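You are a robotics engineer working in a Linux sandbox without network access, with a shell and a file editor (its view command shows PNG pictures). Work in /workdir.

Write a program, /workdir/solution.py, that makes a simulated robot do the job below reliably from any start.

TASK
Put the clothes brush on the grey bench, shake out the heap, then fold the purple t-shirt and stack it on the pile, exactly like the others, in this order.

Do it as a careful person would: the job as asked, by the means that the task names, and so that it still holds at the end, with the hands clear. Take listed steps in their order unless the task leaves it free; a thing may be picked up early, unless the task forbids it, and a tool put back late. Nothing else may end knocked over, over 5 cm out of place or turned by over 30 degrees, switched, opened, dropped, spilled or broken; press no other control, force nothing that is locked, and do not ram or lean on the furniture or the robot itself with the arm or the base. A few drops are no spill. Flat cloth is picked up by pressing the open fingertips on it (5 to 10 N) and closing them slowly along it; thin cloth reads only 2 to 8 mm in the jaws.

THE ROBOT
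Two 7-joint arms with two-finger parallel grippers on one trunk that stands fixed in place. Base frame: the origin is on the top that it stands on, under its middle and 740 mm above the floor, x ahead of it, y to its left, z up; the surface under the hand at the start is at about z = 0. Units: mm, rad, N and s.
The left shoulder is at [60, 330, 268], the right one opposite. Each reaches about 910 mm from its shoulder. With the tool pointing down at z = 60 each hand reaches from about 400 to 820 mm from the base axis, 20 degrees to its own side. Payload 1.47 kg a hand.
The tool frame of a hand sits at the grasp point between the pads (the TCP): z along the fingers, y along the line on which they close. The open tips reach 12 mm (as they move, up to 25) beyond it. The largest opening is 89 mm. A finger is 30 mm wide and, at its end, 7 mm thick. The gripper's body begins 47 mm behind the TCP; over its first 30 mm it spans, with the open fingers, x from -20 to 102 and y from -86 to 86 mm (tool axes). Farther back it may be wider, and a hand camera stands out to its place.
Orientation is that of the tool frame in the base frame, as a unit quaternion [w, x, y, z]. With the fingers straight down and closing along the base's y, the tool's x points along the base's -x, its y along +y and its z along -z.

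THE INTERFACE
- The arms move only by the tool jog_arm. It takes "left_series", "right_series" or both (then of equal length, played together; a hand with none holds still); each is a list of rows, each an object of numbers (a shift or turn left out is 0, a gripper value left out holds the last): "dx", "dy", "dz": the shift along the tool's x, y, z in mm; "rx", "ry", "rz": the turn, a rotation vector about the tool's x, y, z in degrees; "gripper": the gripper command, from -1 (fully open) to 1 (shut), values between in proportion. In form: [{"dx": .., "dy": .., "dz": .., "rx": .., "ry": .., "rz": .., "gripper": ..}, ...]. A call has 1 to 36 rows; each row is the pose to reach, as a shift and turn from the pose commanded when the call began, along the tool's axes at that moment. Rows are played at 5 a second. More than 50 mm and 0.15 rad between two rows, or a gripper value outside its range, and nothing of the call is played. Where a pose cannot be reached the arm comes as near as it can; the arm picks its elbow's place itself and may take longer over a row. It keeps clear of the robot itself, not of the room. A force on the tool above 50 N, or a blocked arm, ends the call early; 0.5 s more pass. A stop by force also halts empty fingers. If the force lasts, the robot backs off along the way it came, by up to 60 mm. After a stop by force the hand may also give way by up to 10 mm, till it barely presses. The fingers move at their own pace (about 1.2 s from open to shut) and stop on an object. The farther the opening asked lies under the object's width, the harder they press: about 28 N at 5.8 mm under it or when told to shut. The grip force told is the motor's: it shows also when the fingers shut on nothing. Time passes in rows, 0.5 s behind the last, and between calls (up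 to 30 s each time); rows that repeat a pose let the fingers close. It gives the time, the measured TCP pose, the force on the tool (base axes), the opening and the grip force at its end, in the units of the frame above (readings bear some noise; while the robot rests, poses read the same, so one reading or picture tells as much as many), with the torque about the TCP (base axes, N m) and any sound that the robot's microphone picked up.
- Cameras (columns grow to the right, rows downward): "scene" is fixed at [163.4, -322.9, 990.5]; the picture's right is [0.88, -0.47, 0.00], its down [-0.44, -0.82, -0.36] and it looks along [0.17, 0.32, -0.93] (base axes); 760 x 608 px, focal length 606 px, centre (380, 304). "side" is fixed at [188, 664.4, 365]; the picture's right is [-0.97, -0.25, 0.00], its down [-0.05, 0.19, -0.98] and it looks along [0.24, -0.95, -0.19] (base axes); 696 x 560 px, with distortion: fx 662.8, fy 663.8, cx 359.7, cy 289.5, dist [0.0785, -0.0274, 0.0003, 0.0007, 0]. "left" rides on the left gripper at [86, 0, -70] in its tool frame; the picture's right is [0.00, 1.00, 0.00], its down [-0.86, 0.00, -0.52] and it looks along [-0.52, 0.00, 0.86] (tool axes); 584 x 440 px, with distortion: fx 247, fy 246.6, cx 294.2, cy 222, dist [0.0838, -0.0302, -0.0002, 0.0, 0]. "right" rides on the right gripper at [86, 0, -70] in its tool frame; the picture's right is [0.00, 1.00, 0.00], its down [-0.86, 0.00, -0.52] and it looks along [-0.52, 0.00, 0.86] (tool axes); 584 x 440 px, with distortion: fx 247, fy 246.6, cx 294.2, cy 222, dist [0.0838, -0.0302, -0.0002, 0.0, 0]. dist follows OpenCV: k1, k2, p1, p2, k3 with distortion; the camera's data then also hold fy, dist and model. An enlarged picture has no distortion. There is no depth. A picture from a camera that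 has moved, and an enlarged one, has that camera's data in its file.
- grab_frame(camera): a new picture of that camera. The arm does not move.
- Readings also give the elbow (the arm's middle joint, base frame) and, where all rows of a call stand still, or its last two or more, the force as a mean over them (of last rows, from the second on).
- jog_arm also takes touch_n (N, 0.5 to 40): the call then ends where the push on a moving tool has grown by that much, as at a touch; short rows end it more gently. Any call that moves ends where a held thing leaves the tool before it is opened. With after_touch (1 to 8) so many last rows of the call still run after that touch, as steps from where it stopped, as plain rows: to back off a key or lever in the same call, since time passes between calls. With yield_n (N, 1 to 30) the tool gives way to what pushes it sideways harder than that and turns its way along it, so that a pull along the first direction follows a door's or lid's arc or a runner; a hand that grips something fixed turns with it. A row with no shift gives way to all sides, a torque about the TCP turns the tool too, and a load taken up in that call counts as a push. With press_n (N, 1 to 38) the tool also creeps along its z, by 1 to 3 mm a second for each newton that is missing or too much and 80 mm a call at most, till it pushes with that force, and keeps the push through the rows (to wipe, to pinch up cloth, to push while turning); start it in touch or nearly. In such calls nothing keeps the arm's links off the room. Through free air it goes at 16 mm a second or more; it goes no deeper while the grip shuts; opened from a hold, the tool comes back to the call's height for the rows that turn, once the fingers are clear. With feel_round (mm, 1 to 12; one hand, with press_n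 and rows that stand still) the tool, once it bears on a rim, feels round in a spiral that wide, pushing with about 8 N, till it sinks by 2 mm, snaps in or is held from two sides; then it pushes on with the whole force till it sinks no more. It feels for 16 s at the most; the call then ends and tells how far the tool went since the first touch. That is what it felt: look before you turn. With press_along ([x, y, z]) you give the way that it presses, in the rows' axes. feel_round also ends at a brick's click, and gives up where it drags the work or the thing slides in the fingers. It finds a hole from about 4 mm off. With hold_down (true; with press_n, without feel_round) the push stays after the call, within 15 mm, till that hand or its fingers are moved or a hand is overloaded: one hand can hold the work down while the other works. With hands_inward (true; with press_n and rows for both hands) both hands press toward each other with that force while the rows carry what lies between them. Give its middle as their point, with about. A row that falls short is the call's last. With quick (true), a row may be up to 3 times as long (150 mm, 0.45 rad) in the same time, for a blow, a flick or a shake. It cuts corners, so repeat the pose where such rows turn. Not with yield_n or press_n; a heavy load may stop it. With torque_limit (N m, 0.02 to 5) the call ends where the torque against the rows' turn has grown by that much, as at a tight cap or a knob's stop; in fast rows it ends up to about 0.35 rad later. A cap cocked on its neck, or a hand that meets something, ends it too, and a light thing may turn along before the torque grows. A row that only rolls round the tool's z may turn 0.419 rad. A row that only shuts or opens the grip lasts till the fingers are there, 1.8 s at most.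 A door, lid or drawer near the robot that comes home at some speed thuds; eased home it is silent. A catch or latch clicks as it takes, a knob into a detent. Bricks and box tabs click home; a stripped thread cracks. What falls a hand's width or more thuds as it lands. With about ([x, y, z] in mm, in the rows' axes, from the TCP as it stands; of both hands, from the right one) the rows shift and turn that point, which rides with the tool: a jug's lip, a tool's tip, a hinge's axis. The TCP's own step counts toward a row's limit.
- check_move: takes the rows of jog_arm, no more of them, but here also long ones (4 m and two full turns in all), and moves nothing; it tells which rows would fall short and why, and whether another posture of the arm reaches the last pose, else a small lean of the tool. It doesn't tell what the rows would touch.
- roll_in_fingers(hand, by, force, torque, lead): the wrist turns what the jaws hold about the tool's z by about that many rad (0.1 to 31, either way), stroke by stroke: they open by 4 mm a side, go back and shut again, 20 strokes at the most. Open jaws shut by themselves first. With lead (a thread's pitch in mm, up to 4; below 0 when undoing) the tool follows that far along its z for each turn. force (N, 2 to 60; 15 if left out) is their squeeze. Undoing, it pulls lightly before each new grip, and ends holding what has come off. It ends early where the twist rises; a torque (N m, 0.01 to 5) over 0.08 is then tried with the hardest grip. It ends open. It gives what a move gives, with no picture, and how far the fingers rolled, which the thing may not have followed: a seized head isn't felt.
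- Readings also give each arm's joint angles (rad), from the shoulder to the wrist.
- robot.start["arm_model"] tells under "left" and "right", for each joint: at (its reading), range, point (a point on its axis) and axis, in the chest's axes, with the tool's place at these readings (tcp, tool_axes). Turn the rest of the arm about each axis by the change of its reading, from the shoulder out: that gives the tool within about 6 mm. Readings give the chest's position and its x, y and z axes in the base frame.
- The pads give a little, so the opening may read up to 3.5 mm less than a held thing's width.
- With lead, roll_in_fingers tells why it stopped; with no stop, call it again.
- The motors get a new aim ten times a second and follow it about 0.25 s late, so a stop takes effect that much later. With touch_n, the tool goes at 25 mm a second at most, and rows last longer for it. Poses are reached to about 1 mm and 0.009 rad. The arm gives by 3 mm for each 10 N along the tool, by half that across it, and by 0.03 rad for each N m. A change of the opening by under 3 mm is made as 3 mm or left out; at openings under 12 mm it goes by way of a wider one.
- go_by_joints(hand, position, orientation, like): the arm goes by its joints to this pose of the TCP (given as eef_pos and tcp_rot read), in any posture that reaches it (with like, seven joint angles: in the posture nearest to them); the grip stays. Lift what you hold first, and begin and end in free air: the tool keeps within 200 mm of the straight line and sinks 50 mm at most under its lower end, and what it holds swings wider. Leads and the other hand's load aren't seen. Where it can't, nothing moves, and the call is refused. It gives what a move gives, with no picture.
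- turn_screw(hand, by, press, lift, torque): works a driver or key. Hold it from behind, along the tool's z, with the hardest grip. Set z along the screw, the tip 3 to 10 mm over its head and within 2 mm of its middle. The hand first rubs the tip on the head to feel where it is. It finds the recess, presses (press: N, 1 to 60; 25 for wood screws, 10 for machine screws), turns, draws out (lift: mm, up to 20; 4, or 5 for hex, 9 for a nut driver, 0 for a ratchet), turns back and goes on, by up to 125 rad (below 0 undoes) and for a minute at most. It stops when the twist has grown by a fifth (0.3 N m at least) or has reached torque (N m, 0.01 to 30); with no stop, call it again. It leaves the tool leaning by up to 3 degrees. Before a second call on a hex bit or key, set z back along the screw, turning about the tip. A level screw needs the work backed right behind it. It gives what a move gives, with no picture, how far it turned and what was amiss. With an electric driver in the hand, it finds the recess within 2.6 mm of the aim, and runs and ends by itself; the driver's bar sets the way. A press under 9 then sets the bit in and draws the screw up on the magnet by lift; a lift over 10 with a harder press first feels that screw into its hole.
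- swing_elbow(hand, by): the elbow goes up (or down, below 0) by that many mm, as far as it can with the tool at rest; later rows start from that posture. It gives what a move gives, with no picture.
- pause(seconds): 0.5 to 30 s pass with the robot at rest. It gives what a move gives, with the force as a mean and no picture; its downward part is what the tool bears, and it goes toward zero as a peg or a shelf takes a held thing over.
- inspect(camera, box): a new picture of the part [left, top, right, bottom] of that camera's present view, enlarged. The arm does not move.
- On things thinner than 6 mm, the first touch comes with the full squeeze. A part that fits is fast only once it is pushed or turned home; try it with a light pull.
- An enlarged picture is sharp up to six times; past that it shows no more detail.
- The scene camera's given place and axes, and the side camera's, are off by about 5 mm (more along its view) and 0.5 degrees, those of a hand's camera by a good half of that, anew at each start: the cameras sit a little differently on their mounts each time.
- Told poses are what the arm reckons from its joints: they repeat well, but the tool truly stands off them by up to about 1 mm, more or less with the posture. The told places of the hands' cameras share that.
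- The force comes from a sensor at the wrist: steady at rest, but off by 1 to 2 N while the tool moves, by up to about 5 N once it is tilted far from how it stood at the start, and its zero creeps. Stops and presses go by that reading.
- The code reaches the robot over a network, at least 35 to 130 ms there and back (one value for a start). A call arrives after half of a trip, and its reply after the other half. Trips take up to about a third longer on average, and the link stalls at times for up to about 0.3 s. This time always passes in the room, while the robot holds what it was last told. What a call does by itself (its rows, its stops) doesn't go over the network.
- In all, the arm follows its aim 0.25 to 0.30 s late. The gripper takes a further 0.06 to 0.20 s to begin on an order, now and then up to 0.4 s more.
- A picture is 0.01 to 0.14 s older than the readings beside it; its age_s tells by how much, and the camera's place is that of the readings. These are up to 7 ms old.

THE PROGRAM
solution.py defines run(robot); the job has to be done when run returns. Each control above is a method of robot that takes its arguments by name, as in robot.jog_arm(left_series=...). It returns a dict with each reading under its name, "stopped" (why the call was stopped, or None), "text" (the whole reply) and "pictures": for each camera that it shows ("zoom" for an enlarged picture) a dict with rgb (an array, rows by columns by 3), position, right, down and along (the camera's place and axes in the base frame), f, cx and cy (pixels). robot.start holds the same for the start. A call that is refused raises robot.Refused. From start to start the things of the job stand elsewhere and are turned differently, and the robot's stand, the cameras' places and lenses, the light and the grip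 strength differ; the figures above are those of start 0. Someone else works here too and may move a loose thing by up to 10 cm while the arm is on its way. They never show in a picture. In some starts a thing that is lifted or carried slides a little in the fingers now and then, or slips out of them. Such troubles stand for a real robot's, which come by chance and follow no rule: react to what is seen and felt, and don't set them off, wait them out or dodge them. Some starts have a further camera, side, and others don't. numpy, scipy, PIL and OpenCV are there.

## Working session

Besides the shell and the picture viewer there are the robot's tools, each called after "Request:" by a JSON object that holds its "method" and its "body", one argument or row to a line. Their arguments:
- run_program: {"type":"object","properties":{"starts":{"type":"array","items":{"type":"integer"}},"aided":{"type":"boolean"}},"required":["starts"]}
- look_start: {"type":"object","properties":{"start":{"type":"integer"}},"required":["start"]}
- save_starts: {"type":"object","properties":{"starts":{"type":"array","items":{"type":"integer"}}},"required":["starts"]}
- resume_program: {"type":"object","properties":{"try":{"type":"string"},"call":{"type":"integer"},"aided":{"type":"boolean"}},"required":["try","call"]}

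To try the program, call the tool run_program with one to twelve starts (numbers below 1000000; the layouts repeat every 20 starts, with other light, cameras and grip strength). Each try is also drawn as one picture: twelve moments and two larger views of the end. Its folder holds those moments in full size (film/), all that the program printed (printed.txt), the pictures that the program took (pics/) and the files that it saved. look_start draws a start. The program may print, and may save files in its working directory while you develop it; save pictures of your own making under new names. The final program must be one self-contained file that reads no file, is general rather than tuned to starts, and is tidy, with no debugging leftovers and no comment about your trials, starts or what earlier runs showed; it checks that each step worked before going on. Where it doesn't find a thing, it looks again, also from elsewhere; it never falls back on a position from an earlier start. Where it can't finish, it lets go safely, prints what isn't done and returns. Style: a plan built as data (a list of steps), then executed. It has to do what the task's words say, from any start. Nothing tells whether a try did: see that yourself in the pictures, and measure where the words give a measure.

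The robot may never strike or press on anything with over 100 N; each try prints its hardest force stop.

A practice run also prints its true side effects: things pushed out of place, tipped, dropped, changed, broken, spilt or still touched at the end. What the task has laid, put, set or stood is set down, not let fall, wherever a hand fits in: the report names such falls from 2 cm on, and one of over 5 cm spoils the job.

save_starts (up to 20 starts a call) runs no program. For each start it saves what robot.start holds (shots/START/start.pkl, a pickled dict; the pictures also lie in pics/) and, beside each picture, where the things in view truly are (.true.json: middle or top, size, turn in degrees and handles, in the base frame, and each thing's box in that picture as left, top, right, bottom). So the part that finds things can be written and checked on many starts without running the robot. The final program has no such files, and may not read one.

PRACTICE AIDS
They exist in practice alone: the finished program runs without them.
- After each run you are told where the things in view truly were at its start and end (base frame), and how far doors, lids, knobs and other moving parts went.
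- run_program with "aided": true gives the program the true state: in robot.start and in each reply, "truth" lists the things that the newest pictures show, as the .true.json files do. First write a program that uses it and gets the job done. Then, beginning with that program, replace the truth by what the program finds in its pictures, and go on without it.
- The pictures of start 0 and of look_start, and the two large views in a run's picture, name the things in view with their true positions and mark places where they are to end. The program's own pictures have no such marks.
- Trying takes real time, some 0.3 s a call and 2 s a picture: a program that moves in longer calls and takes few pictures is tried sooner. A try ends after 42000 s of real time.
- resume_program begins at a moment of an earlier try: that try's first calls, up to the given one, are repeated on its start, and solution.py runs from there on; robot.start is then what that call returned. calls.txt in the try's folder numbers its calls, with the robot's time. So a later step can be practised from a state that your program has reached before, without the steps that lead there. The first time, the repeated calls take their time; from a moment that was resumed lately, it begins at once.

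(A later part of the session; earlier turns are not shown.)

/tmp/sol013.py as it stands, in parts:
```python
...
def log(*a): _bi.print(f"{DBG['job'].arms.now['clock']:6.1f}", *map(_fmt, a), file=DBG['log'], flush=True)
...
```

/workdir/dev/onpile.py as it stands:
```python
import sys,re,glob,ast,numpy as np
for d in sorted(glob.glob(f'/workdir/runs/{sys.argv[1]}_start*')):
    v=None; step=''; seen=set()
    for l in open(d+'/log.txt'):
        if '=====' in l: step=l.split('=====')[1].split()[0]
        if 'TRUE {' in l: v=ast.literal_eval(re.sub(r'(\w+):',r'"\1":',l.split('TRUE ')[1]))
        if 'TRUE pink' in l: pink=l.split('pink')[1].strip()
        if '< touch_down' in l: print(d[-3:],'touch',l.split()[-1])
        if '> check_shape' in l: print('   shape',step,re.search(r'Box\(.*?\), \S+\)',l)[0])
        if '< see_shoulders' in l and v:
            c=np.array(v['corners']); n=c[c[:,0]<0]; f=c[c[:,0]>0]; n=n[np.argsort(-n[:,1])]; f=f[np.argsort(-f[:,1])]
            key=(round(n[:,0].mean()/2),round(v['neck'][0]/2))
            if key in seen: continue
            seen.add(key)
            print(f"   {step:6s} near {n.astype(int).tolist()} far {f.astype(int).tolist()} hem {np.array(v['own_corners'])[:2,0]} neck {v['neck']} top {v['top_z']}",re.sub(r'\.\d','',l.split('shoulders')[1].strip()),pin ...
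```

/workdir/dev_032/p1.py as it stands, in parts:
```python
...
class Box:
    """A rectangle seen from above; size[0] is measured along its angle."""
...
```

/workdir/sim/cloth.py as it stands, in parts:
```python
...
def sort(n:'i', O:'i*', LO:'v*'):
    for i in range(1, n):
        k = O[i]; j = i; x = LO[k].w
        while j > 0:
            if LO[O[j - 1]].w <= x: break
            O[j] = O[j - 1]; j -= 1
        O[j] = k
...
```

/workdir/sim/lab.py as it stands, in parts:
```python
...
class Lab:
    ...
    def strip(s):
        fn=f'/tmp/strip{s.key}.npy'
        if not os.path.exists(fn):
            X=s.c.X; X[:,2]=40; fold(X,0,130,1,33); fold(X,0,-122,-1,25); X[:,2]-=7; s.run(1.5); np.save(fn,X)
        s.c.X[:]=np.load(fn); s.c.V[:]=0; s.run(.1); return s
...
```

View /tmp/m.png

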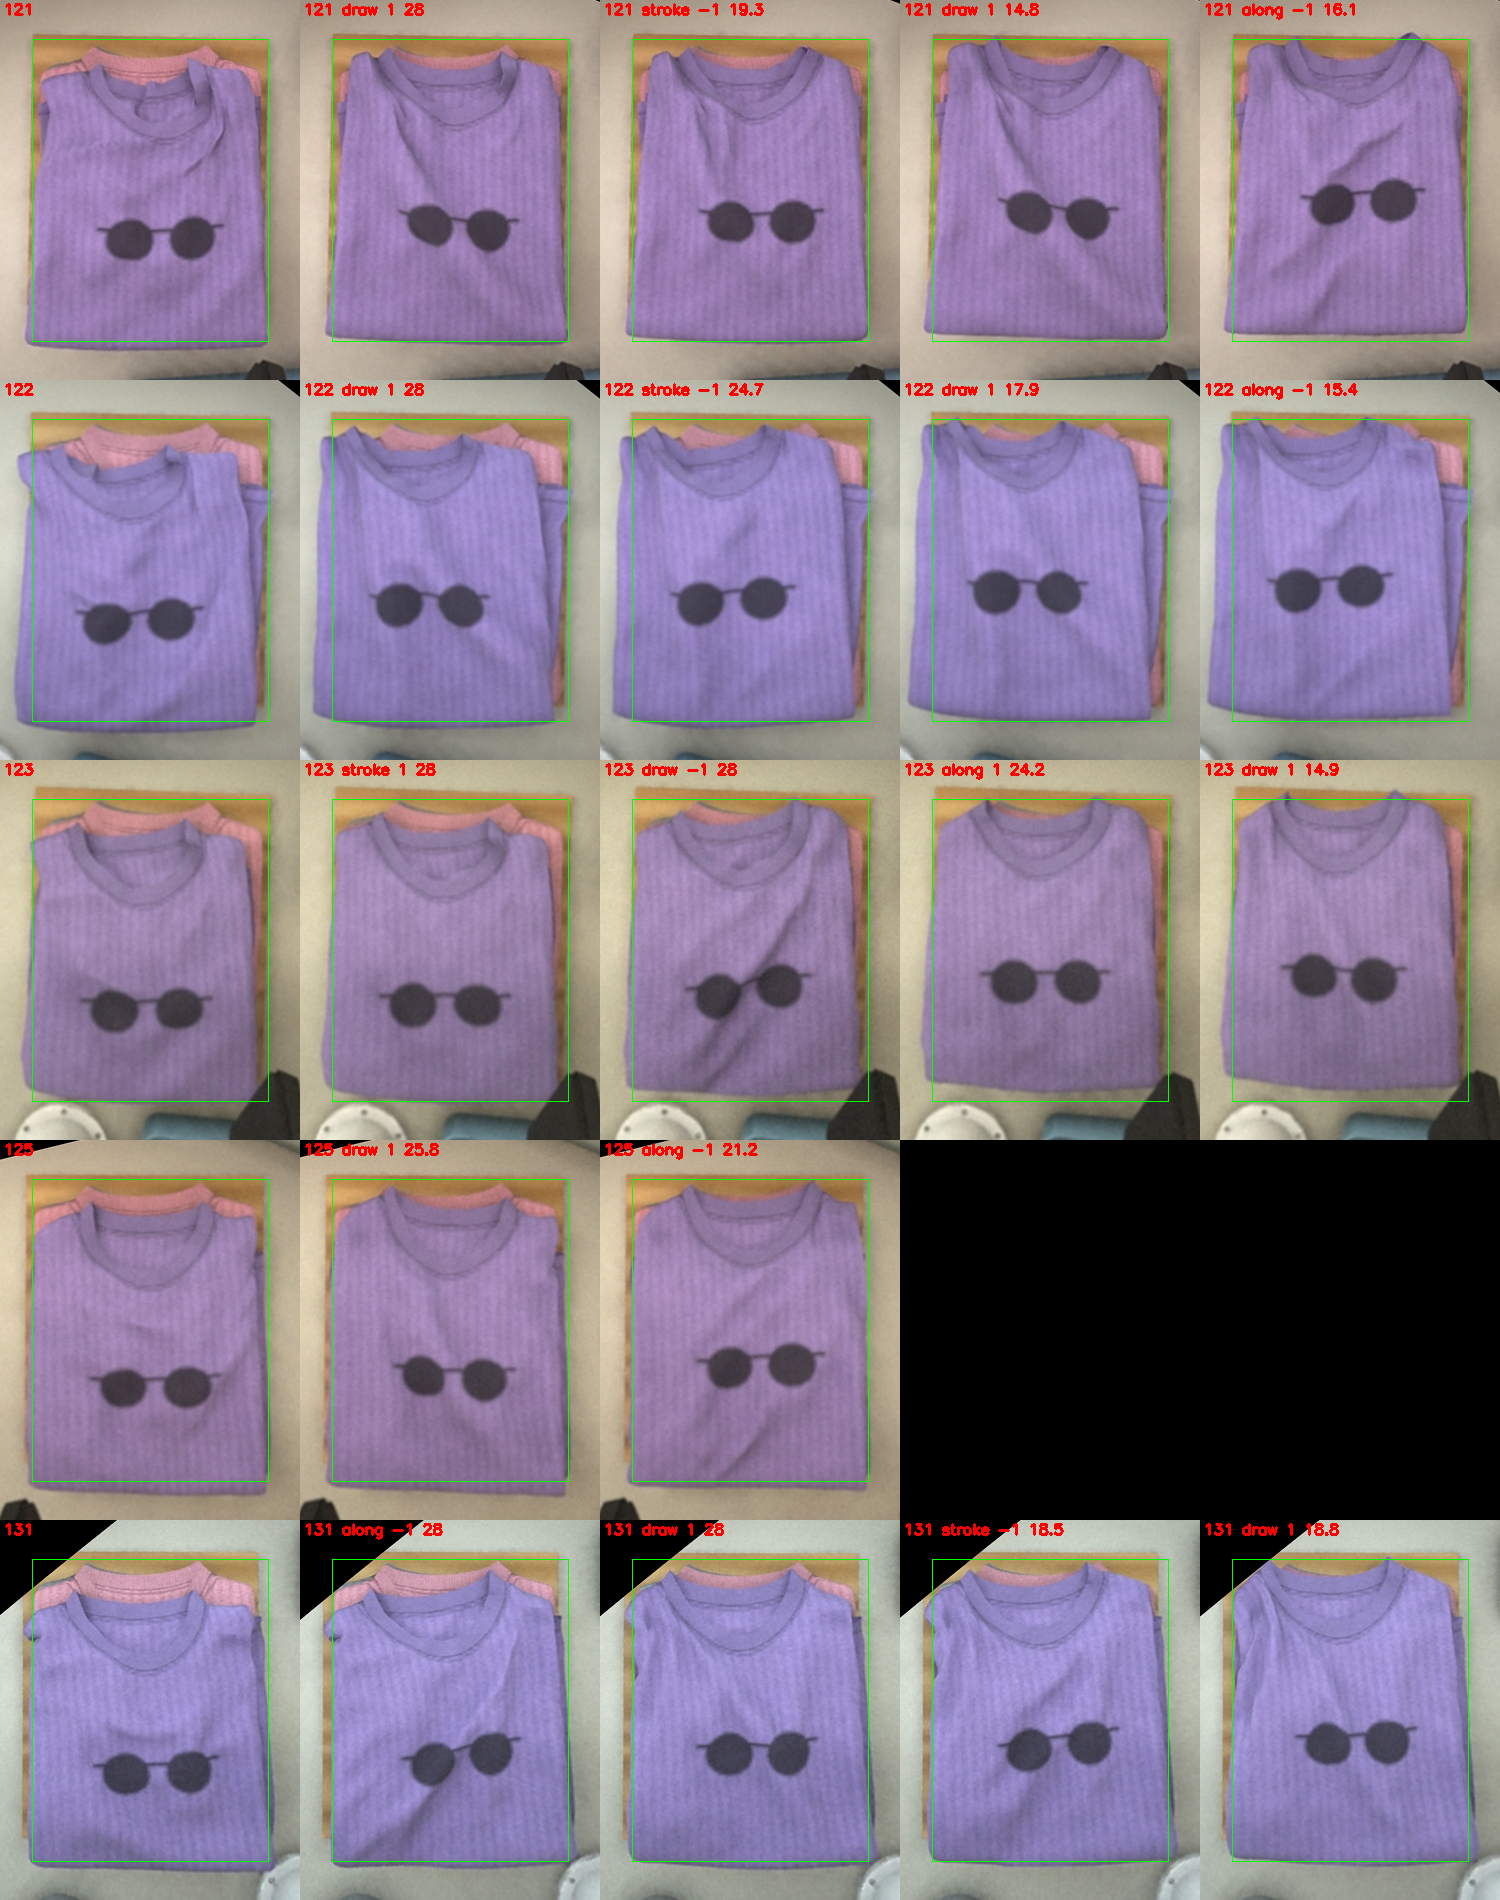

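```bash
cd /workdir; python - <<'EOF'
import cv2,numpy as np,re
rows=[]
for s in (132,133,134,135,136,137):
    im=cv2.imread(f'runs/032_start{s}/seq.png'); n=im.shape[1]//400
    labs=[];cur='laid'
    for l in open(f'runs/032_start{s}/log.txt'):
        if 'DRAW' in l: cur=l.split()[2].replace('_draw_','')+' '+l.split()[-2]+' '+l.split()[-1]
        if '> skim' in l: cur='skim'
        if '< see_shoulders' in l: labs.append(cur); cur=''
    idx=[0]+[i for i,l in enumerate(labs) if l not in('skim','laid')]
    if s==135: idx=[idx[k] for k in (0,1,3,5,7)]
    t=[]
    for i in idx[:5]:
        a=im[:,i*400:(i+1)*400][20:380,50:350].copy(); cv2.putText(a,f'{s} {labs[i]}',(3,14),0,.5,(0,0,255),2); t.append(a)
    while len(t)<5: t.append(np.zeros_like(t[0]))
    rows.append(np.hstack(t))
cv2.imwrite('/tmp/m.png',cv2.resize(np.vstack(rows),None,fx=.85,fy=.85,interpolation=cv2.INTER_AREA))
EOF
python dev/onpile.py 032 | awk '/shape|touch/{print; n=0; next} {if(n==0)print; last=$0; n++}' | cut -c1-190
```

```text
   shape tidy Box([393.7, 138.9], (679.7, 282.9), 90.6)
   shape check Box([410.4, 92.3], (370.6, 287.0), 91.3)
121 touch -200.0
   unroll near [[-181, 149], [-181, -134]] far [[120, 128], [114, -125]] hem [103. 110.] neck [36.0, 3.0] top 109.0 ([147, 1], {1: 114, -1: 112}) [6.9, 0.8] 0.5
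   shape check Box([409.2, -482.2], (362.0, 291.3), -5.3)
   shape tidy Box([388.4, 175.8], (680.7, 291.9), 92.4)
   shape check Box([375.0, 90.1], (374.4, 299.4), 92.4)
122 touch -200.0
   unroll near [[-187, 162], [-187, -125]] far [[87, 148], [91, -145]] hem [ 93. 101.] neck [8.0, 55.0] top 106.0 ([144, 10], {1: 101, -1: 101}) [3.4, 0.1] 0.5
   shape check Box([404.2, -456.6], (362.4, 311.3), 14.6)
   smooth near [[-162, 170], [-169, -116]] far [[171, 149], [152, -98]] hem [110. 102.] neck [163.0, 56.0] top 85.0 ([188, 8], {1: 176, -1: 170}) 
   shape check Box([408.5, -455.6], (365.1, 312.1), 14.6)
   shape tidy Box([358.5, 200.1], (691.6, 280.6), 91.3)
   shape check Box([353.6, 83.6], (378.1, 284.8), 90.9)
123 touch -162.0
   unroll near [[-158, 146], [-168, -132]] far [[110, 130], [96, -119]] hem [91. 68.] neck [48.0, 10.0] top 108.0 ([133, 10], {1: 102, -1: 104}) [3.1, 1.0] -0.5
   shape check Box([358.8, -412.6], (357.2, 283.6), 4.8)
   shape tidy Box([379.5, 470.9], (680.8, 288.1), 91.0)
   shape check Box([395.9, 115.3], (377.7, 301.6), 94.9)
125 touch -200.0
   unroll near [[-186, 148], [-196, -135]] far [[90, 138], [91, -135]] hem [69. 72.] neck [53.0, 5.0] top 114.0 ([136, 2], {1: 101, -1: 107}) [4.7, 6.0] 0.5
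   shape check Box([388.0, -91.1], (365.1, 288.4), 22.7)
   shape tidy Box([357.5, 448.7], (676.5, 285.9), 92.5)
   shape check Box([378.5, 101.5], (357.9, 295.8), 95.0)
131 touch -196.0
   unroll near [[-185, 139], [-188, -146]] far [[94, 136], [112, -138]] hem [96. 83.] neck [34.0, 8.0] top 111.0 ([126, 1], {1: 98, -1: 108}) [5.2, 0.3] 1.0
   shape tidy Box([372.6, 86.3], (685.8, 290.5), 93.1)
   shape check Box([370.3, 92.8], (371.5, 286.5), 93.6)
132 touch -178.0
   unroll near [[-175, 158], [-186, -112]] far [[112, 135], [113, -128]] hem [111. 107.] neck [24.0, 24.0] top 109.0 ([145, 8], {1: 123, -1: 117}) [-1.2, 2.4] -1.0
   shape check Box([345.4, -564.6], (358.4, 287.0), 4.6)
   shape tidy Box([392.8, 239.8], (672.6, 276.8), 90.6)
   shape check Box([404.0, 96.4], (373.0, 279.6), 89.9)
133 touch -174.0
   unroll near [[-162, 156], [-188, -127]] far [[119, 122], [112, -113]] hem [110.  74.] neck [10.0, 24.0] top 101.0 ([149, 12], {1: 119, -1: 105}) [5.8, 0.9] -0.5
   shape tidy Box([363.5, 135.2], (681.7, 286.0), 91.6)
   shape check Box([364.2, 99.7], (380.9, 288.6), 91.5)
134 touch -200.0
   unroll near [[-194, 141], [-192, -142]] far [[94, 132], [100, -133]] hem [90. 93.] neck [36.0, 28.0] top 107.0 ([140, 3], {1: 111, -1: 101}) [4.6, 1.3] 0.0
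   shape check Box([379.9, -494.4], (368.3, 285.5), 18.9)
   shape tidy Box([368.4, 207.3], (679.9, 291.9), 91.3)
   shape check Box([354.4, 97.7], (363.3, 298.6), 91.8)
135 touch -174.0
   unroll near [[-164, 139], [-180, -147]] far [[109, 143], [124, -124]] hem [ 95. 103.] neck [-1.0, 36.0] top 102.0 ([127, 9], {1: 110, -1: 123}) [1.0, -2.2] -0.5
   shape check Box([360.2, -336.7], (335.6, 301.1), 12.8)
   smooth near [[-126, 139], [-121, -146]] far [[170, 151], [165, -90]] hem [118. 107.] neck [170.0, 55.0] top 115.0 ([212, 11], {1: 175, -1: 179}) 
   shape check Box([367.9, -336.8], (342.2, 304.1), 13.4)
   shape tidy Box([367.3, 472.8], (686.5, 288.4), 91.2)
   shape check Box([414.3, 103.2], (368.6, 298.8), 93.6)
136 touch -184.0
   unroll near [[-198, 135], [-187, -158]] far [[96, 129], [133, -125]] hem [90. 74.] neck [86.0, -1.0] top 88.0 ([132, -4], {1: 98, -1: 140}) [6.6, 0.9] 0.5
   shape check Box([302.0, -76.9], (365.3, 304.8), -11.2)
   shape tidy Box([396.8, 204.3], (680.4, 285.9), 92.9)
   shape check Box([390.4, 95.4], (365.7, 293.7), 92.2)
137 touch -200.0
   unroll near [[-177, 156], [-181, -125]] far [[113, 133], [97, -132]] hem [102.  96.] neck [23.0, 41.0] top 108.0 ([155, 12], {1: 115, -1: 101}) [0.2, -0.5] 0.0
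   shape check Box([396.9, -388.3], (360.9, 288.3), -14.3)
```

View /tmp/m.png

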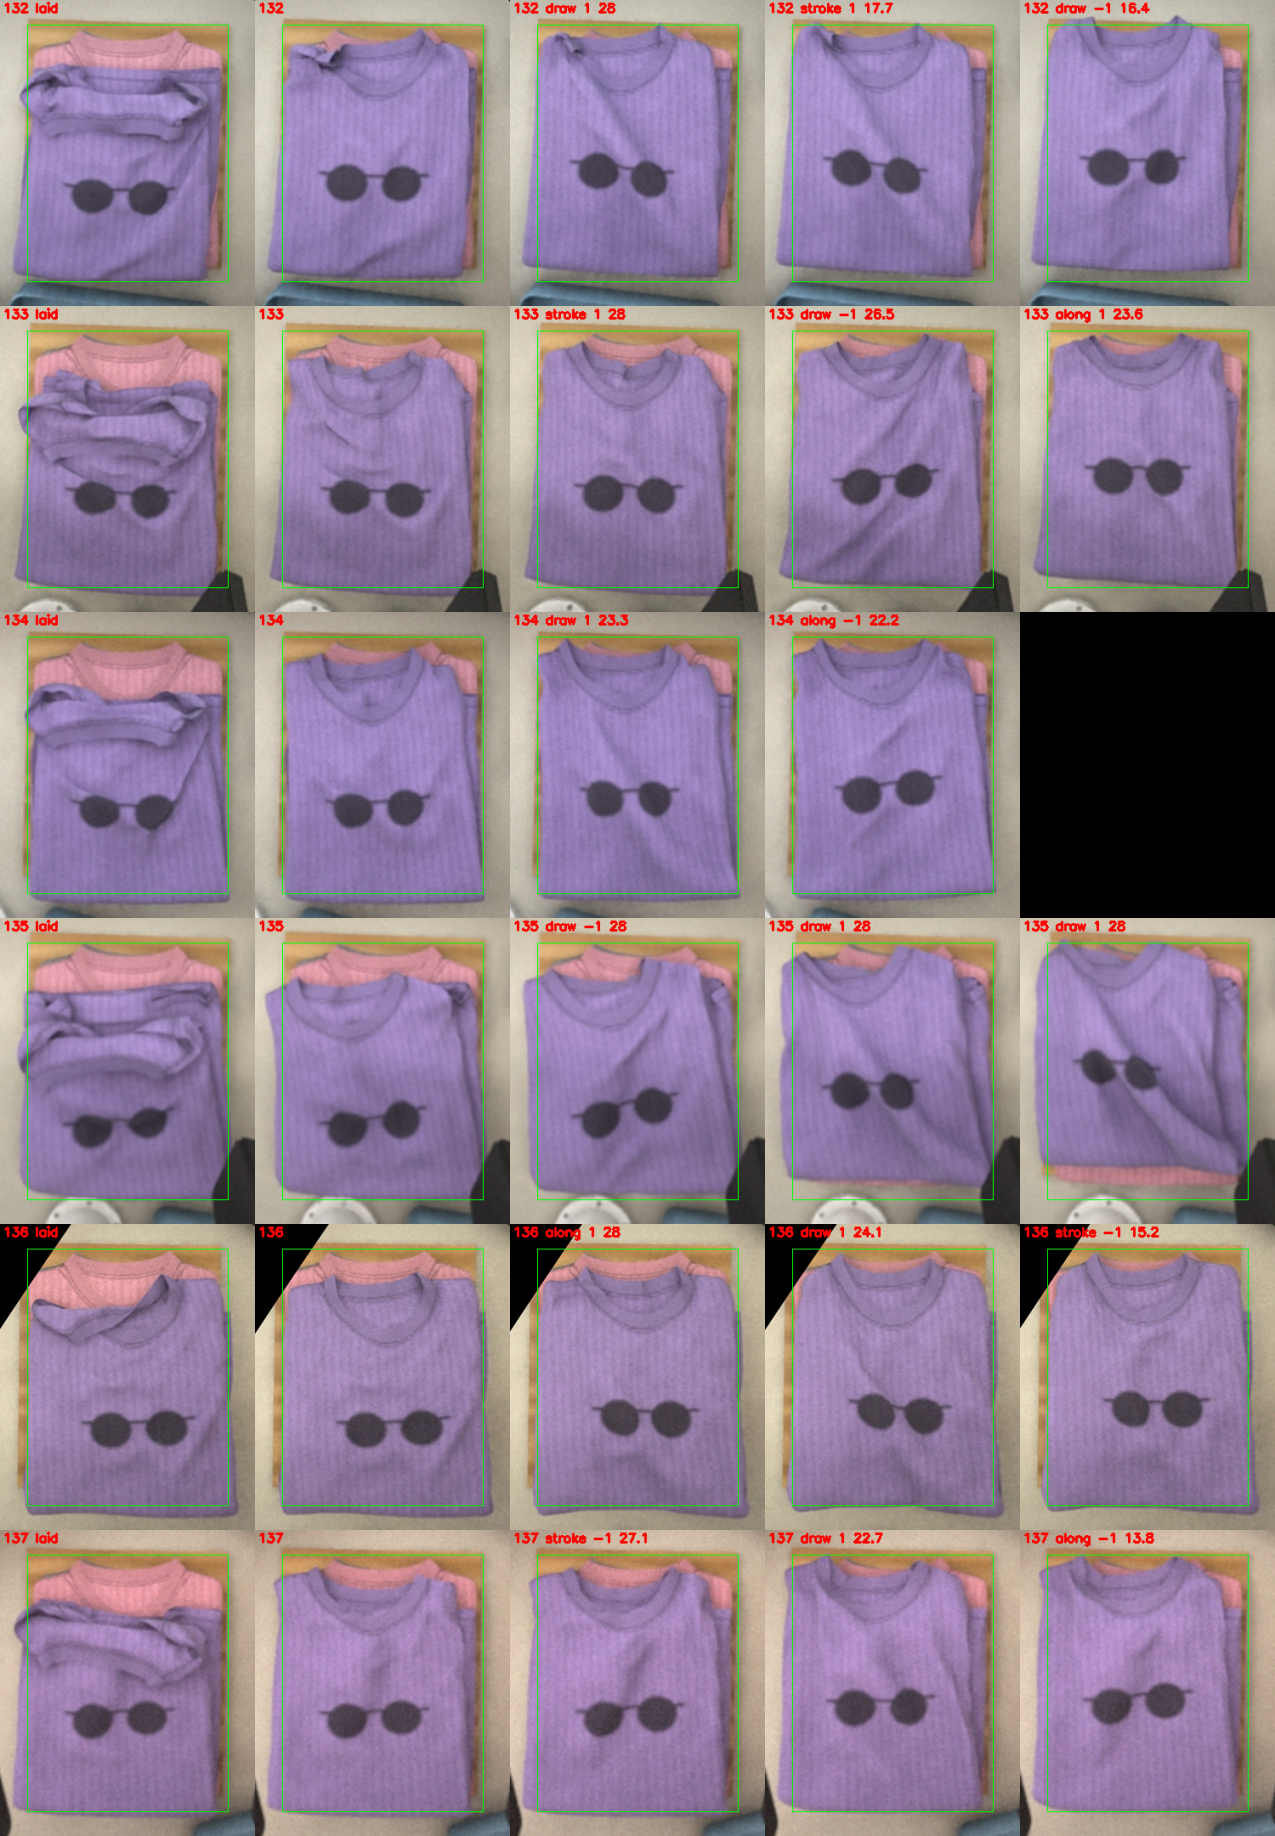

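```bash
cd /workdir; sed -n '/===== put the brush/,/===== make room/p' runs/032_start137/log.txt | sed 's/ e\[.*//' | cut -c1-170; ls runs/032_start137/pics | head -12; echo; for s in 121 122 123 124 125 131 132 133 134 135 136; do echo -n "$s "; sed -n '/===== put the brush/,/===== make room/p' runs/032_start$s/log.txt | grep -E 'touch_n|< find' | sed 's/ e\[.*//; s/.*< find//; s/.*{touch_n: \(.*\)} \(.\).*| r/t\1 \2/' | tr '\n' ' ' | cut -c1-330; done; echo; grep -B7 'does not get' runs/032_start124/log.txt | cut -c1-420
```

```text
  11.4 ===== put the brush on the bench real 0 min
  11.4 > free_place () 
  13.2   jog 4 {quick: True}  | r [467, -603, 339, -34, 21] gap 88.7 g0.0 F[0.4, 0.0, 0.0]
  13.2 < free_place ([610.0, -655.0], 45.0)
  13.2 > find (brush, right, [414.8, -333.0], (114.0, 42.0), 30.0) {tolerance: 24}
  16.2   jog 5 {quick: True}  | r [402, -333, 338, 0, 23] gap 88.7 g0.2 F[0.0, 0.2, 0.3]
  16.2 < find Box([403.8, -300.3], (120.1, 40.9), -21.0)
  16.2 > grasp (right, [403.8, -300.3], -21.0, 50.0, 80, (26, 50)) 
  19.6   jog 8 {}  | r [402, -300, 95, -21, 0] gap 80.0 g0.1 F[-0.2, 0.2, 0.1]
  22.3   jog 10 {touch_n: 6}  | r [403, -299, 50, -21, 0] gap 80.0 g0.1 F[0.1, 0.0, 0.1]
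  26.2   jog 10 {}  | r [402, -299, 50, -21, 0] gap 41.5 g27.2 F[-0.3, 0.1, 0.5]
  30.4   jog 18 {}  | r [611, -654, 65, 45, 0] gap 41.5 g27.2 F[0.3, 0.2, -0.5]
  32.2   jog 3 {}  | r [616, -658, 35, 45, 1] gap 21.5 g27.8 F[1.8, -1.9, 10.5]
  32.2    TEXT ([4.0, -3.7, 10.7]) {stopped: None, clock: 32.2, right joints allow a turn about the tool's z of: (4.9, -2.1)} clock: 32.2 / left_eef_pos: [269.1, 589.6, 3
  33.4   jog 11 {touch_n: 4.5} stopped in row 3 (right hand): the force on the tool changed by as much as was asked; the commanded pose now lies on the row's line, as far
  36.5   jog 12 {}  | r [616, -659, 113, 46, 0] gap 65.5 g0.1 F[0.0, 0.2, -0.1]
  36.5 > find (brush, right, [611.4, -654.3], (114.0, 42.0), 30.0) {tolerance: 24}
  38.5   jog 6 {quick: True}  | r [568, -629, 341, -31, 22] gap 88.4 g0.1 F[0.1, 0.4, 0.2]
  38.5 < find Box([616.5, -662.3], (112.0, 30.1), 45.0)
  38.5 ===== make room real 1 min
000_left.json
000_left.png
000_right.json
000_right.png
000_scene.json
000_scene.png
000_side.json
000_side.png
004_left.json
004_left.png
005_right.json
005_right.png

121  Box([394.8, -384.7], (120.1, 41.7), -11.5) t6   [394, -385, 51, -11, 0] gap 79.9 g0.1 F[0.0, -0.1, 0.1] t4.5   [564, -738, 6, 0, 0] gap 41.6 g25.8 F[-1.0, 0.7, 3.4]  Box([564.5, -738.8], (119.0, 37.5), 0.0) 
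122  Box([365.6, -377.6], (120.8, 42.0), 9.0) t6   [365, -376, 50, 9, 0] gap 80.0 g0.1 F[0.1, -0.2, 0.2] t4.5 s [596, -676, 6, 0, 0] gap 41.6 g27.3 F[0.4, 0.0, -0.1]  Box([595.4, -676.2], (120.9, 42.5), 0.0) 
123  Box([334.6, -325.6], (105.0, 41.6), -3.0) t6   [336, -324, 51, -3, 0] gap 79.9 g0.1 F[-0.1, -0.1, 0.2] t4.5 s [506, -653, 26, 0, 0] gap 42.1 g22.5 F[0.3, -0.1, 0.8]  Box([493.8, -651.2], (119.9, 37.5), 0.0) 
124  Box([340.4, 5.2], (120.7, 41.7), 4.0) t6   [340, 7, 49, 4, 0] gap 79.9 g0.0 F[0.0, 0.0, 0.2] t4.5 s [491, -318, 7, 0, 0] gap 41.6 g27.5 F[-0.4, 0.0, 1.0]  Box([490.0, -321.2], (120.0, 42.5), 0.0) 
125  Box([337.3, -24.1], (120.7, 41.6), 13.5) t6   [338, -25, 50, 13, 0] gap 80.0 g0.1 F[-0.2, 0.0, -0.1] t4.5   [520, -333, 6, 0, 0] gap 41.6 g27.5 F[-1.0, 0.1, 2.4]  Box([522.5, -336.7], (115.5, 41.1), -1.5) 
131  Box([292.2, 1.5], (120.3, 41.1), -2.5) t6   [292, 1, 51, -3, 0] gap 80.1 g0.2 F[-0.1, 0.0, 0.2] t4.5 s [506, -325, 6, 0, 0] gap 41.6 g23.3 F[-0.3, -0.1, 0.9]  Box([508.1, -323.9], (119.0, 41.6), -2.0) 
132  Box([308.2, -481.2], (118.6, 42.5), 0.0) t6   [306, -481, 50, 0, 0] gap 80.0 g0.0 F[0.0, -0.1, 0.3] t4.5 s [505, -803, 11, 0, 0] gap 41.6 g27.7 F[-0.3, 0.1, 0.0]  Box([506.8, -805.0], (118.7, 40.0), 0.0) 
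133  Box([339.8, -260.1], (101.5, 41.2), 11.5) t6   [340, -261, 50, 12, 0] gap 80.0 g0.0 F[0.2, 0.4, 0.4] t4.5 s [596, -544, 6, 0, 0] gap 41.5 g27.9 F[0.0, 0.0, 1.3]  Box([583.8, -543.8], (117.5, 37.5), 0.0) 
134  Box([355.1, -403.3], (104.3, 43.3), 9.0) t6   [356, -403, 50, 9, 0] gap 80.0 g0.2 F[-0.3, 0.0, 0.1] t4.5 s [505, -722, 6, 0, 0] gap 41.7 g25.8 F[0.1, -0.1, 0.6]  Box([496.2, -723.8], (117.5, 42.5), 0.0) 
135  Box([310.0, -255.0], (120.0, 40.0), 0.0) t6 s [310, -254, 67, 0, 0] gap 80.0 g0.1 F[0.2, -0.3, 0.0]  Box([352.6, -296.6], (120.2, 41.1), 12.0) t6   [353, -296, 50, 12, 0] gap 79.6 g0.1 F[0.0, -0.1, 0.1] t4.5 s [521, -570, 6, 0, 0] gap 41.6 g20.1 F[0.3, 0.0, -0.6]  Box([521.8, -567.5], (118.7, 40.0), 0.0) 
136  Box([319.9, 27.2], (121.8, 41.9), -18.0) t6   [320, 27, 51, -18, 0] gap 79.9 g0.1 F[-0.1, 0.0, 0.1] t4.5 s [534, -328, 6, 45, 0] gap 41.5 g27.5 F[0.1, 0.2, 0.2]  Box([542.8, -319.2], (102.6, 40.2), 43.5) 

 171.7 > pinch ({right: ([187.2, 202.9], 85.2)}) {top: 8}
 173.6   jog 6 {quick: True}  | r [205, 184, 205, 45, 10] gap 59.7 g0.1 F[0.2, 0.3, 0.0] e[90, -261, 556] q[0.8, 0.1, 0.5, -0.0, 0.5]
 173.6    TEXT ([17.1, -22.8, 67.0]) {stopped: None, clock: 173.6, right hand out of reach, approached as far as the arm can: row 4 (row 4: the arm would meet the other arm; short by 22.0 mm and 0.209 rad), right joints allow a turn about the tool's z of: (2.4, -1.2)} clock: 173.6 / left_eef_pos: [370.1, 672.3, 322.2] / left_tcp_rot: [0.0, 0.913, 0.407, -0.001] / left_force: [0.1, -0.2, -0.5] / left_torque: [0.04, 0.
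 174.4   jog 2 {quick: True}  | r [200, 190, 186, 57, 8] gap 59.7 g0.0 F[0.3, 0.2, 0.5] e[103, -245, 550] q[0.8, 0.2, 0.5, -0.1, 0.4]
 174.4    TEXT ([7.9, -9.0, 28.5]) {stopped: None, clock: 174.4, right hand out of reach, approached as far as the arm can: row 1 (row 1: the arm would meet the other arm; short by 4.0 mm and 0.035 rad), right joints allow a turn about the tool's z of: (2.6, -1.0)} clock: 174.4 / left_eef_pos: [370.1, 672.2, 322.1] / left_tcp_rot: [0.0, 0.913, 0.407, -0.001] / left_force: [0.0, -0.2, -0.6] / left_torque: [0.04, 0.0, 
 175.3   jog 1 {quick: True}  | r [201, 190, 186, 57, 8] gap 59.7 g0.0 F[0.3, 0.1, 0.2] e[103, -245, 550] q[0.8, 0.2, 0.5, -0.1, 0.4]
 175.3    TEXT ([6.3, -8.3, 23.5]) {stopped: None, clock: 175.3, right hand out of reach, approached as far as the arm can: row 1 (row 1: the arm would meet the other arm; short by 26.0 mm and 0.262 rad), right joints allow a turn about the tool's z of: (2.6, -1.0)} clock: 175.3 / left_eef_pos: [370.1, 672.3, 322.1] / left_tcp_rot: [0.0, 0.913, 0.407, -0.001] / left_force: [0.1, -0.2, -0.6] / left_torque: [0.03, 0.02
 175.3 !!!!! shake out the heap Trouble('a hand does not get to its place') 
--
 826.3 > pinch ({right: ([212.1, 243.5], 80.6)}) {top: 8}
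 828.3   jog 5 {quick: True}  | r [219, 206, 203, 44, 10] gap 60.4 g0.0 F[-0.3, 0.4, 0.5] e[109, -241, 548] q[0.8, 0.2, 0.5, -0.1, 0.6]
 828.3    TEXT ([5.8, -41.4, 64.2]) {stopped: None, clock: 828.3, right hand out of reach, approached as far as the arm can: row 3 (row 3: the arm would meet the other arm; short by 10.0 mm and 0.087 rad), right joints allow a turn about the tool's z of: (2.4, -1.2)} clock: 828.3 / left_eef_pos: [370.1, 672.2, 323.8] / left_tcp_rot: [-0.002, 0.914, 0.405, -0.001] / left_force: [-0.1, -0.3, -0.7] / left_torque: [0.05,
 829.9   jog 2 {quick: True}  | r [217, 214, 190, 51, 8] gap 60.4 g0.0 F[-0.1, 0.1, 1.0] e[120, -226, 541] q[0.8, 0.2, 0.5, -0.1, 0.5]
 829.9    TEXT ([4.4, -27.2, 44.1]) {stopped: None, clock: 829.9, right hand out of reach, approached as far as the arm can: row 1 (row 1: the arm would meet the other arm; short by 19.0 mm and 0.157 rad), right joints allow a turn about the tool's z of: (2.4, 0.0)} clock: 829.9 / left_eef_pos: [370.1, 672.1, 323.7] / left_tcp_rot: [-0.002, 0.914, 0.405, -0.001] / left_force: [0.0, -0.4, -0.7] / left_torque: [0.05, 0
 830.7   jog 1 {quick: True}  | r [217, 214, 189, 52, 8] gap 60.4 g0.0 F[-0.1, 0.2, 0.9] e[120, -226, 540] q[0.8, 0.3, 0.5, -0.1, 0.5]
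 830.7    TEXT ([2.6, -17.7, 27.6]) {stopped: None, clock: 830.7, right hand out of reach, approached as far as the arm can: row 1 (row 1: the arm would meet the other arm; short by 32.0 mm and 0.279 rad), right joints allow a turn about the tool's z of: (2.4, 0.0)} clock: 830.7 / left_eef_pos: [370.1, 672.1, 323.8] / left_tcp_rot: [-0.002, 0.914, 0.405, -0.001] / left_force: [0.0, -0.4, -0.8] / left_torque: [0.06, 0
 830.7 !!!!! shake out the heap Trouble('a hand does not get to its place') 
```

```bash
cd /workdir; ls runs/032_start137/pics | sed -n 13,24p | grep png; cat dev/p2.py | sed -n '/^def find_box/,/^def patch_middle/p'; grep -n -A12 '^COLOURS\|^TINT\|"brush"' dev/p2.py | head -50; for r in runs/0{13,17,26,31}_*; do [ -f $r/log.txt ] && { echo -n "${r#runs/} "; sed -n '/===== put the brush/,/===== make room/p' $r/log.txt | grep -E '< find|!!!|gap [123]' | sed 's/ g[0-9].*//; s/.*< find Box(\[[^]]*\],//; s/.*| r//; s/.*!!!!! put the brush on the bench//' | tr '\n' ' ' | cut -c1-200; echo; }; done | grep -v '^$' | awk 'length($0)>65'; sed -n '/===== put the brush/,/===== make room/p' runs/032_start123/log.txt | sed 's/ e\[.*//; s/the force on the tool.*|/|/' | cut -c1-170 | tail -9
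```

```text
008_right.png
011_right.png
013_right.png
026_right.png
029_left.png
055_right.png
def find_box(view, colour, size, tolerance):
    """The patch of a colour whose rectangle is most like the given size, or None."""
    mask = opened(closed(view.mask(colour), 8), min(28, size[1] / 2))
    boxes = []
    for line in outlines(mask)[:4]:
        if len(line) * CELL > size[0]:
            boxes.append(box_round(line[~value_at(grown(~view.seen, 6), line)] if len(line) > 200 else line))
    best = min(boxes, key=lambda box: np.abs(np.subtract(box.size, size)).max(), default=None)
    return best if best and np.abs(np.subtract(best.size, size)).max() < tolerance else None


def patch_middle(view, colour, otherwise):
9:COLOURS = {                     # log(red / green) and log(blue / green), less those of the bench
10-    "bench": (0.01, -0.01), "shirt": (0.13, 0.48), "pile": (0.39, 0.22), "tray": (-0.38, 0.29),
11:    "board": (0.24, -0.39), "brush": (0.36, -0.32), "rag": (0.75, -1.05)}
12-OPEN_FINGER = np.array([        # one finger and half the gripper in a picture, in focal lengths from its middle
13-    [0.55, 0.14], [0.37, 0.14], [0.32, 0.40], [0.48, 0.74], [0.0, 0.74], [0.0, 1.0], [1.3, 1.0], [1.25, 0.84], [0.93, 0.55]])
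14-SHUT_FINGER = np.array([[0.0, 0.03], [0.14, 0.03], [0.3, 0.5], [0.75, 0.8], [0.8, 1.0], [0.0, 1.0]])
15-
16-
17-def disc(diameter):
18-    size = 2 * round(diameter / CELL / 2) + 1
19-    return cv2.getStructuringElement(cv2.MORPH_ELLIPSE, (size, size))
20-
21-
22-def opened(mask, diameter):
23-    return cv2.morphologyEx(mask.astype(np.uint8), cv2.MORPH_OPEN, disc(diameter)) > 0
013_start20   17.0 < find (Box([344.9, -424.1], (119.3, 41.1), -9.5), 74.0)   40.4 < find (Box([548.8, -762.5], (117.5, 35.0), 0.0), 30.0) 
013_start21   14.8 < find (Box([393.1, -381.7], (121.4, 41.8), -12.0), 74.0)   34.3 < find (Box([581.3, -736.9], (120.0, 41.6), 1.5), 30.0) 
013_start22   15.1 < find (Box([364.8, -377.5], (119.2, 41.1), 9.5), 74.0)   36.9 < find (Box([577.5, -677.5], (120.0, 40.0), 0.0), 30.0) 
013_start23   14.8 < find (Box([335.8, -323.7], (107.4, 41.7), -3.0), 74.0)   36.6 < find (Box([496.9, -652.5], (118.8, 40.0), 0.0), 30.0) 
013_start24   21.6 < find (Box([335.8, 4.6], (121.2, 42.0), 3.5), 74.0)   42.8 < find (Box([565.0, -297.5], (120.0, 35.0), 0.0), 30.0) 
013_start25   22.4 < find (Box([332.4, -22.0], (120.6, 41.5), 14.0), 74.0)   44.3 < find (Box([519.3, -322.5], (118.7, 40.0), 0.0), 30.0) 
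013_start26   15.2 < find (Box([328.4, -312.3], (114.5, 40.9), 7.0), 74.0)   36.7 < find (Box([543.2, -606.2], (118.7, 37.5), 0.0), 30.0) 
013_start27   16.9 < find (Box([341.0, -366.4], (113.4, 40.5), -15.0), 74.0)   41.3 < find (Box([501.2, -732.5], (117.5, 40.0), 0.0), 30.0) 
013_start28   15.8 < find (Box([379.3, -163.7], (121.1, 41.3), 2.5), 74.0)   35.5 < find (Box([579.5, -473.2], (119.0, 36.5), 0.0), 30.0) 
013_start30   14.2 < find (Box([376.8, -328.5], (119.8, 40.4), -20.5), 74.0)   35.6 < find (Box([523.2, -707.5], (118.7, 40.0), 0.0), 30.0) 
013_start33   15.7 < find (Box([335.2, -259.1], (120.4, 41.9), 12.0), 74.0)  [580, -545, 69, 0, 0] gap 39.2  [580, -545, 24, 0, 0] gap 39.2  [580, -545, 24, 0, 0] gap 39.2   36.4 < find (Box([575.6, -537.5], (121
013_start38   14.8 < find (Box([373.8, -343.5], (111.2, 41.1), -9.5), 74.0)   39.0 < find (Box([558.5, -687.5], (116.8, 32.8), -2.0), 30.0) 
017_start60   16.3 < find (Box([348.5, -429.0], (109.9, 41.6), -9.0), 74.0)   37.5 < find (Box([542.5, -780.0], (120.0, 40.0), 0.0), 30.0) 
017_start61   16.7 < find (Box([394.7, -381.0], (120.8, 42.1), -11.5), 74.0)   40.0 < find (Box([581.2, -737.5], (118.9, 40.0), 0.0), 30.0) 
017_start63   15.1 < find (Box([335.9, -319.9], (102.9, 40.9), -3.5), 74.0)  Trouble('the fingers did not close on the thing')    35.4 < find (Box([262.0, -342.8], (110.0, 41.2), -3.5), 74.0)   55.1 < find (Box([
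017_start64   19.8 < find (Box([336.3, 7.1], (120.4, 41.8), 4.0), 74.0)  Trouble('the fingers did not close on the thing')    44.8 < find (Box([274.3, -65.3], (111.6, 41.5), 5.0), 74.0)   65.7 < find (Box([500.0,
017_start65   23.6 < find (Box([338.1, -25.0], (121.8, 42.1), 14.0), 74.0)   46.5 < find (Box([517.5, -335.0], (120.0, 40.0), 0.0), 30.0) 
017_start66   15.0 < find (Box([330.2, -313.2], (103.3, 41.9), 7.0), 74.0)   36.1 < find (Box([483.0, -625.0], (121.0, 40.0), 0.0), 30.0) 
017_start68   16.4 < find (Box([383.8, -161.5], (120.1, 41.5), 2.5), 74.0)   37.4 < find (Box([581.2, -472.5], (117.5, 35.0), 0.0), 30.0) 
017_start70   15.5 < find (Box([379.8, -327.9], (122.7, 42.5), -19.5), 74.0)   36.2 < find (Box([523.8, -700.0], (117.5, 35.0), 0.0), 30.0) 
017_start71   20.0 < find (Box([295.0, 2.0], (124.5, 42.7), -3.0), 74.0)   43.1 < find (Box([580.8, -308.6], (123.7, 40.6), 43.0), 30.0) 
017_start74   15.1 < find (Box([354.4, -401.8], (105.7, 42.1), 8.0), 74.0)   35.6 < find (Box([498.8, -722.5], (122.5, 40.0), 0.0), 30.0) 
017_start78   16.2 < find (Box([363.7, -345.2], (122.0, 41.9), -9.5), 74.0)   39.1 < find (Box([554.8, -705.0], (109.6, 40.0), 0.0), 30.0) 
017_start79   18.9 < find (Box([349.8, -457.6], (119.7, 41.1), -19.5), 74.0)   41.3 < find (Box([564.4, -804.4], (120.2, 40.7), 45.0), 30.0) 
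026_start81   16.5 < find (Box([393.9, -380.6], (122.6, 42.4), -11.0), 74.0)   38.9 < find (Box([569.3, -728.8], (118.7, 37.5), 0.0), 30.0) 
026_start82   16.6 < find (Box([365.7, -382.8], (118.4, 41.1), 9.5), 74.0)   38.5 < find (Box([581.2, -690.0], (117.5, 40.0), 0.0), 30.0) 
026_start83   14.8 < find (Box([325.9, -321.8], (108.0, 46.3), -2.0), 30.0)  Trouble('the fingers did not close on the thing')    27.3 < find (Box([328.6, -324.7], (113.0, 41.3), -3.0), 74.0)   48.0 < find (Box([
026_start84   24.1 < find (Box([338.3, 3.7], (120.0, 41.3), 4.5), 74.0)   44.9 < find (Box([517.5, -312.5], (115.0, 35.0), 0.0), 30.0) 
026_start85   21.8 < find (Box([332.4, -24.4], (120.6, 41.2), 14.0), 74.0)   44.9 < find (Box([537.0, -327.5], (118.9, 40.0), 0.0), 30.0) 
026_start87   17.7 < find (Box([349.1, -366.5], (107.3, 41.1), -15.5), 74.0)  Trouble('the fingers did not close on the thing')    38.7 < find (Box([266.1, -379.6], (103.3, 40.5), -15.0), 74.0)   59.9 < find (Box
026_start89   24.5 < find (Box([307.8, 11.5], (118.7, 40.8), -8.5), 74.0)   47.4 < find (Box([508.8, -332.5], (117.5, 40.0), 0.0), 30.0) 
026_start92   16.9 < find (Box([306.2, -480.0], (118.7, 50.0), 0.0), 74.0)   42.6 < find (Box([550.0, -802.5], (120.0, 40.0), 0.0), 30.0) 
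026_start93   16.4 < find (Box([341.9, -257.9], (105.3, 41.7), 12.0), 74.0)   38.3 < find (Box([542.5, -557.5], (120.0, 40.0), 0.0), 30.0) 
026_start95   16.6 < find (Box([311.6, -256.4], (117.5, 40.9), 2.0), 74.0)   40.1 < find (Box([516.8, -568.8], (118.7, 37.5), 0.0), 30.0) 
026_start96   24.6 < find (Box([320.0, 25.4], (121.4, 41.9), -18.5), 74.0)   47.8 < find (Box([539.9, -325.1], (117.0, 38.9), 45.0), 30.0) 
026_start97   15.8 < find (Box([403.5, -303.2], (120.3, 41.5), -21.5), 74.0)   38.2 < find (Box([562.5, -687.1], (115.0, 39.2), 0.0), 30.0) 
031_start100  (119.3, 40.8), -10.0)  Trouble('the fingers did not close on the thing')   (119.8, 40.7), -9.5)  (117.5, 42.5), 0.0) 
031_start108  (117.6, 41.5), 2.5)  Trouble('the fingers did not close on the thing')   (116.1, 41.9), 2.5)  (112.5, 35.0), 0.0) 
031_start112  (113.8, 42.5), 0.0)  Trouble('the fingers did not close on the thing')   (100.5, 40.9), -3.5)  (118.0, 40.6), -2.0) 
  25.5   jog 10 {}  | r [336, -324, 50, -3, 0] gap 41.6 g21.6 F[0.0, -0.2, 0.3]
  29.4   jog 16 {}  | r [506, -653, 69, 0, 0] gap 42.1 g21.6 F[-0.3, -0.3, -0.2]
  30.7   jog 3 {}  | r [506, -653, 26, 0, 0] gap 42.1 g21.7 F[0.4, -0.2, 3.4]
  31.9   jog 8 {touch_n: 4.5} stopped in row 2 (right hand): | r [506, -653, 26, 0, 0] gap 42.1 g22.5 F[0.3, -0.1, 0.8]
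  35.0   jog 12 {}  | r [506, -652, 116, 0, 0] gap 65.9 g0.1 F[0.1, -0.1, 0.1]
  35.0 > find (brush, right, [505.7, -652.6], (114.0, 42.0), 30.0) {tolerance: 24}
  36.7   jog 4 {quick: True}  | r [467, -624, 340, -36, 22] gap 88.8 g0.0 F[0.2, -0.1, 0.4]
  36.7 < find Box([493.8, -651.2], (119.9, 37.5), 0.0)
  36.7 ===== make room real 1 min
```

```bash
cd /workdir; cat > dev/neck.py <<'EOF'
import sys,re,glob,ast,numpy as np
def loc(box,p):
    m,s,a=box; a=np.radians(a); d=np.array(p[:2])-m; return np.array([d@[np.cos(a),np.sin(a)], d@[-np.sin(a),np.cos(a)]])
for run in sys.argv[1:]:
  for d in sorted(glob.glob(f'/workdir/runs/{run}_start*')):
    v=None; step=''; out=[]; prev=None; first=[]
    for l in open(d+'/log.txt'):
        if '=====' in l:
            step=l.split('=====')[1].split(' real')[0].strip()
            if step.startswith('shake') and out: print(d[-3:],*out); out=[]
        if 'TRUE {' in l: v=ast.literal_eval(re.sub(r'(\w+):',r'"\1":',l.split('TRUE ')[1]))
        if ' FIT ' in l: prev=re.search(r'held (\[\[.*?\]\])',l)[1]
        if '> check_shape' in l and v:
            box=ast.literal_eval(re.search(r'Box(\(.*?\), \S+\))',l)[1])
            if step.startswith('tidy'):
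                c=np.array([loc(box,p) for p in v['corners']]); f=np.sort(c[c[:,0]>0,1]); n=loc(box,v['neck'])[1]; h=np.sort(c[c[:,0]<0,1])
                out.append(f"held {np.array(ast.literal_eval(prev))[:,1].round()} strip W{box[1][1]:.0f} neck {-n:.0f} first {f[-1]-n:.0f} second {n-f[0]:.0f} hemW {h[-1]-h[0]:.0f}|")
            elif 'folded' in step: out.append(f"packet W{box[1][1]:.0f} neck {-loc(box,v['neck'])[1]:.0f}|")
            else: out.append(f"W{box[1][1]:.0f}")
        if '< see_shoulders' in l and step.startswith('smooth') and len(out)<9:
            out.append(f"{v['neck'][1]:.0f}/{float(re.search(r', (\S+)\]',l)[1]):.0f}")
    print(d[-3:],*out)
EOF
python dev/neck.py 031 032; python - <<'EOF'
import cv2,numpy as np
a=cv2.imread('/workdir/runs/032_start137/pics/026_right.png'); import glob
b=cv2.imread(sorted(glob.glob('/workdir/runs/032_start123/pics/02*_right.png'))[0])
im=np.hstack([a,b]); cv2.imwrite('/tmp/m.png',np.clip(im*1.3,0,255).astype('u1'))
EOF
```

```text
100 held [-144. -126.] strip W298 neck 11 first 150 second 124 hemW 277| packet W304 neck 8| 8/-12 10/-9 9/-11 8/-11 7/-10 W310
100 held [-160. -134.] strip W292 neck 20 first 151 second 102 hemW 283| packet W298 neck 9| 13/-5 26/-7 19/-6 20/-9 20/-9 W297
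104
106 held [-142. -160.] strip W286 neck 1 first 128 second 119 hemW 274| packet W298 neck -14| -26/-6 -26/-6 -26/-6 -26/-5 -26/-6 -26/-6 -26/-6
106
107 held [-146. -136.] strip W290 neck 8 first 131 second 121 hemW 275| packet W294 neck 10| 14/-5 8/-3 8/-4 W291
108 held [-142. -145.] strip W296 neck 13 first 132 second 127 hemW 274| packet W292 neck 13| 12/6 13/6 13/6 14/6 14/7 14/7 13/7 W296
109 held [-133. -132.] strip W290 neck -11 first 130 second 135 hemW 275| packet W294 neck -15| -8/0 -9/-1 -9/0 -9/0 -9/0 -9/0 -9/-1
109
110 held [-141. -126.] strip W274 neck 26 first 145 second 104 hemW 268| packet W302 neck 12| 3/-4 3/-4 14/-1 W296
111
112 held [-130. -146.] strip W302 neck 16 first 139 second 112 hemW 263| packet W300 neck 19| -1/-5 -7/-5 -6/-5 19/-4 20/-3 19/-2 19/-3 W298
112
114 held [-142. -136.] strip W292 neck 17 first 142 second 103 hemW 281| packet W294 neck 27|
118 held [-151. -166.] strip W298 neck -10 first 141 second 149 hemW 272| packet W302 neck -8| -7/-6 W301
119 held [-128. -138.] strip W296 neck -4 first 129 second 148 hemW 274| packet W302 neck -6| -20/-6 -10/-5 -9/-6 -3/-6 -5/-5 W303
121 held [-136. -132.] strip W283 neck -1 first 117 second 131 hemW 262| packet W287 neck 0| 6/2 8/1 8/-1 4/1 8/0 W291
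122 held [-140. -146.] strip W292 neck 28 first 144 second 114 hemW 274| packet W299 neck 37| 53/7 56/8 58/9 56/10 57/10 W311 57/10 W312
122
123 held [-134. -128.] strip W281 neck 4 first 122 second 132 hemW 271| packet W285 neck 1| 25/10 20/10 15/10 11/11 13/11 W284
124
125 held [-133. -148.] strip W288 neck -2 first 130 second 119 hemW 271| packet W302 neck -1| 8/2 7/3 2/1 W288
131 held [-134. -138.] strip W286 neck 14 first 135 second 125 hemW 279| packet W296 neck 7| 18/3 19/3 19/2 21/2 20/-1 15/1 16/3
131
132 held [-146. -164.] strip W290 neck 14 first 133 second 119 hemW 284| packet W286 neck 15| 23/6 45/9 41/10 27/9 W287
133 held [-123. -131.] strip W277 neck 6 first 126 second 120 hemW 252| packet W280 neck 13| 30/8 16/8 20/7 19/10
134 held [-134. -136.] strip W286 neck 15 first 132 second 115 hemW 277| packet W289 neck 21| 33/0 38/2 36/2 W286
135 held [-144. -137.] strip W292 neck 21 first 142 second 109 hemW 267| packet W299 neck 29| 53/15 48/12 47/12 44/10 55/10 54/11 55/12 W301 W304
135
136 held [-127. -125.] strip W288 neck 2 first 134 second 130 hemW 281| packet W299 neck -3| 7/-5 2/-4 8/-5 10/-4 W305
137 held [-132. -148.] strip W286 neck 19 first 133 second 122 hemW 275| packet W294 neck 24| 27/12 28/11 40/12 38/12 W288
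```

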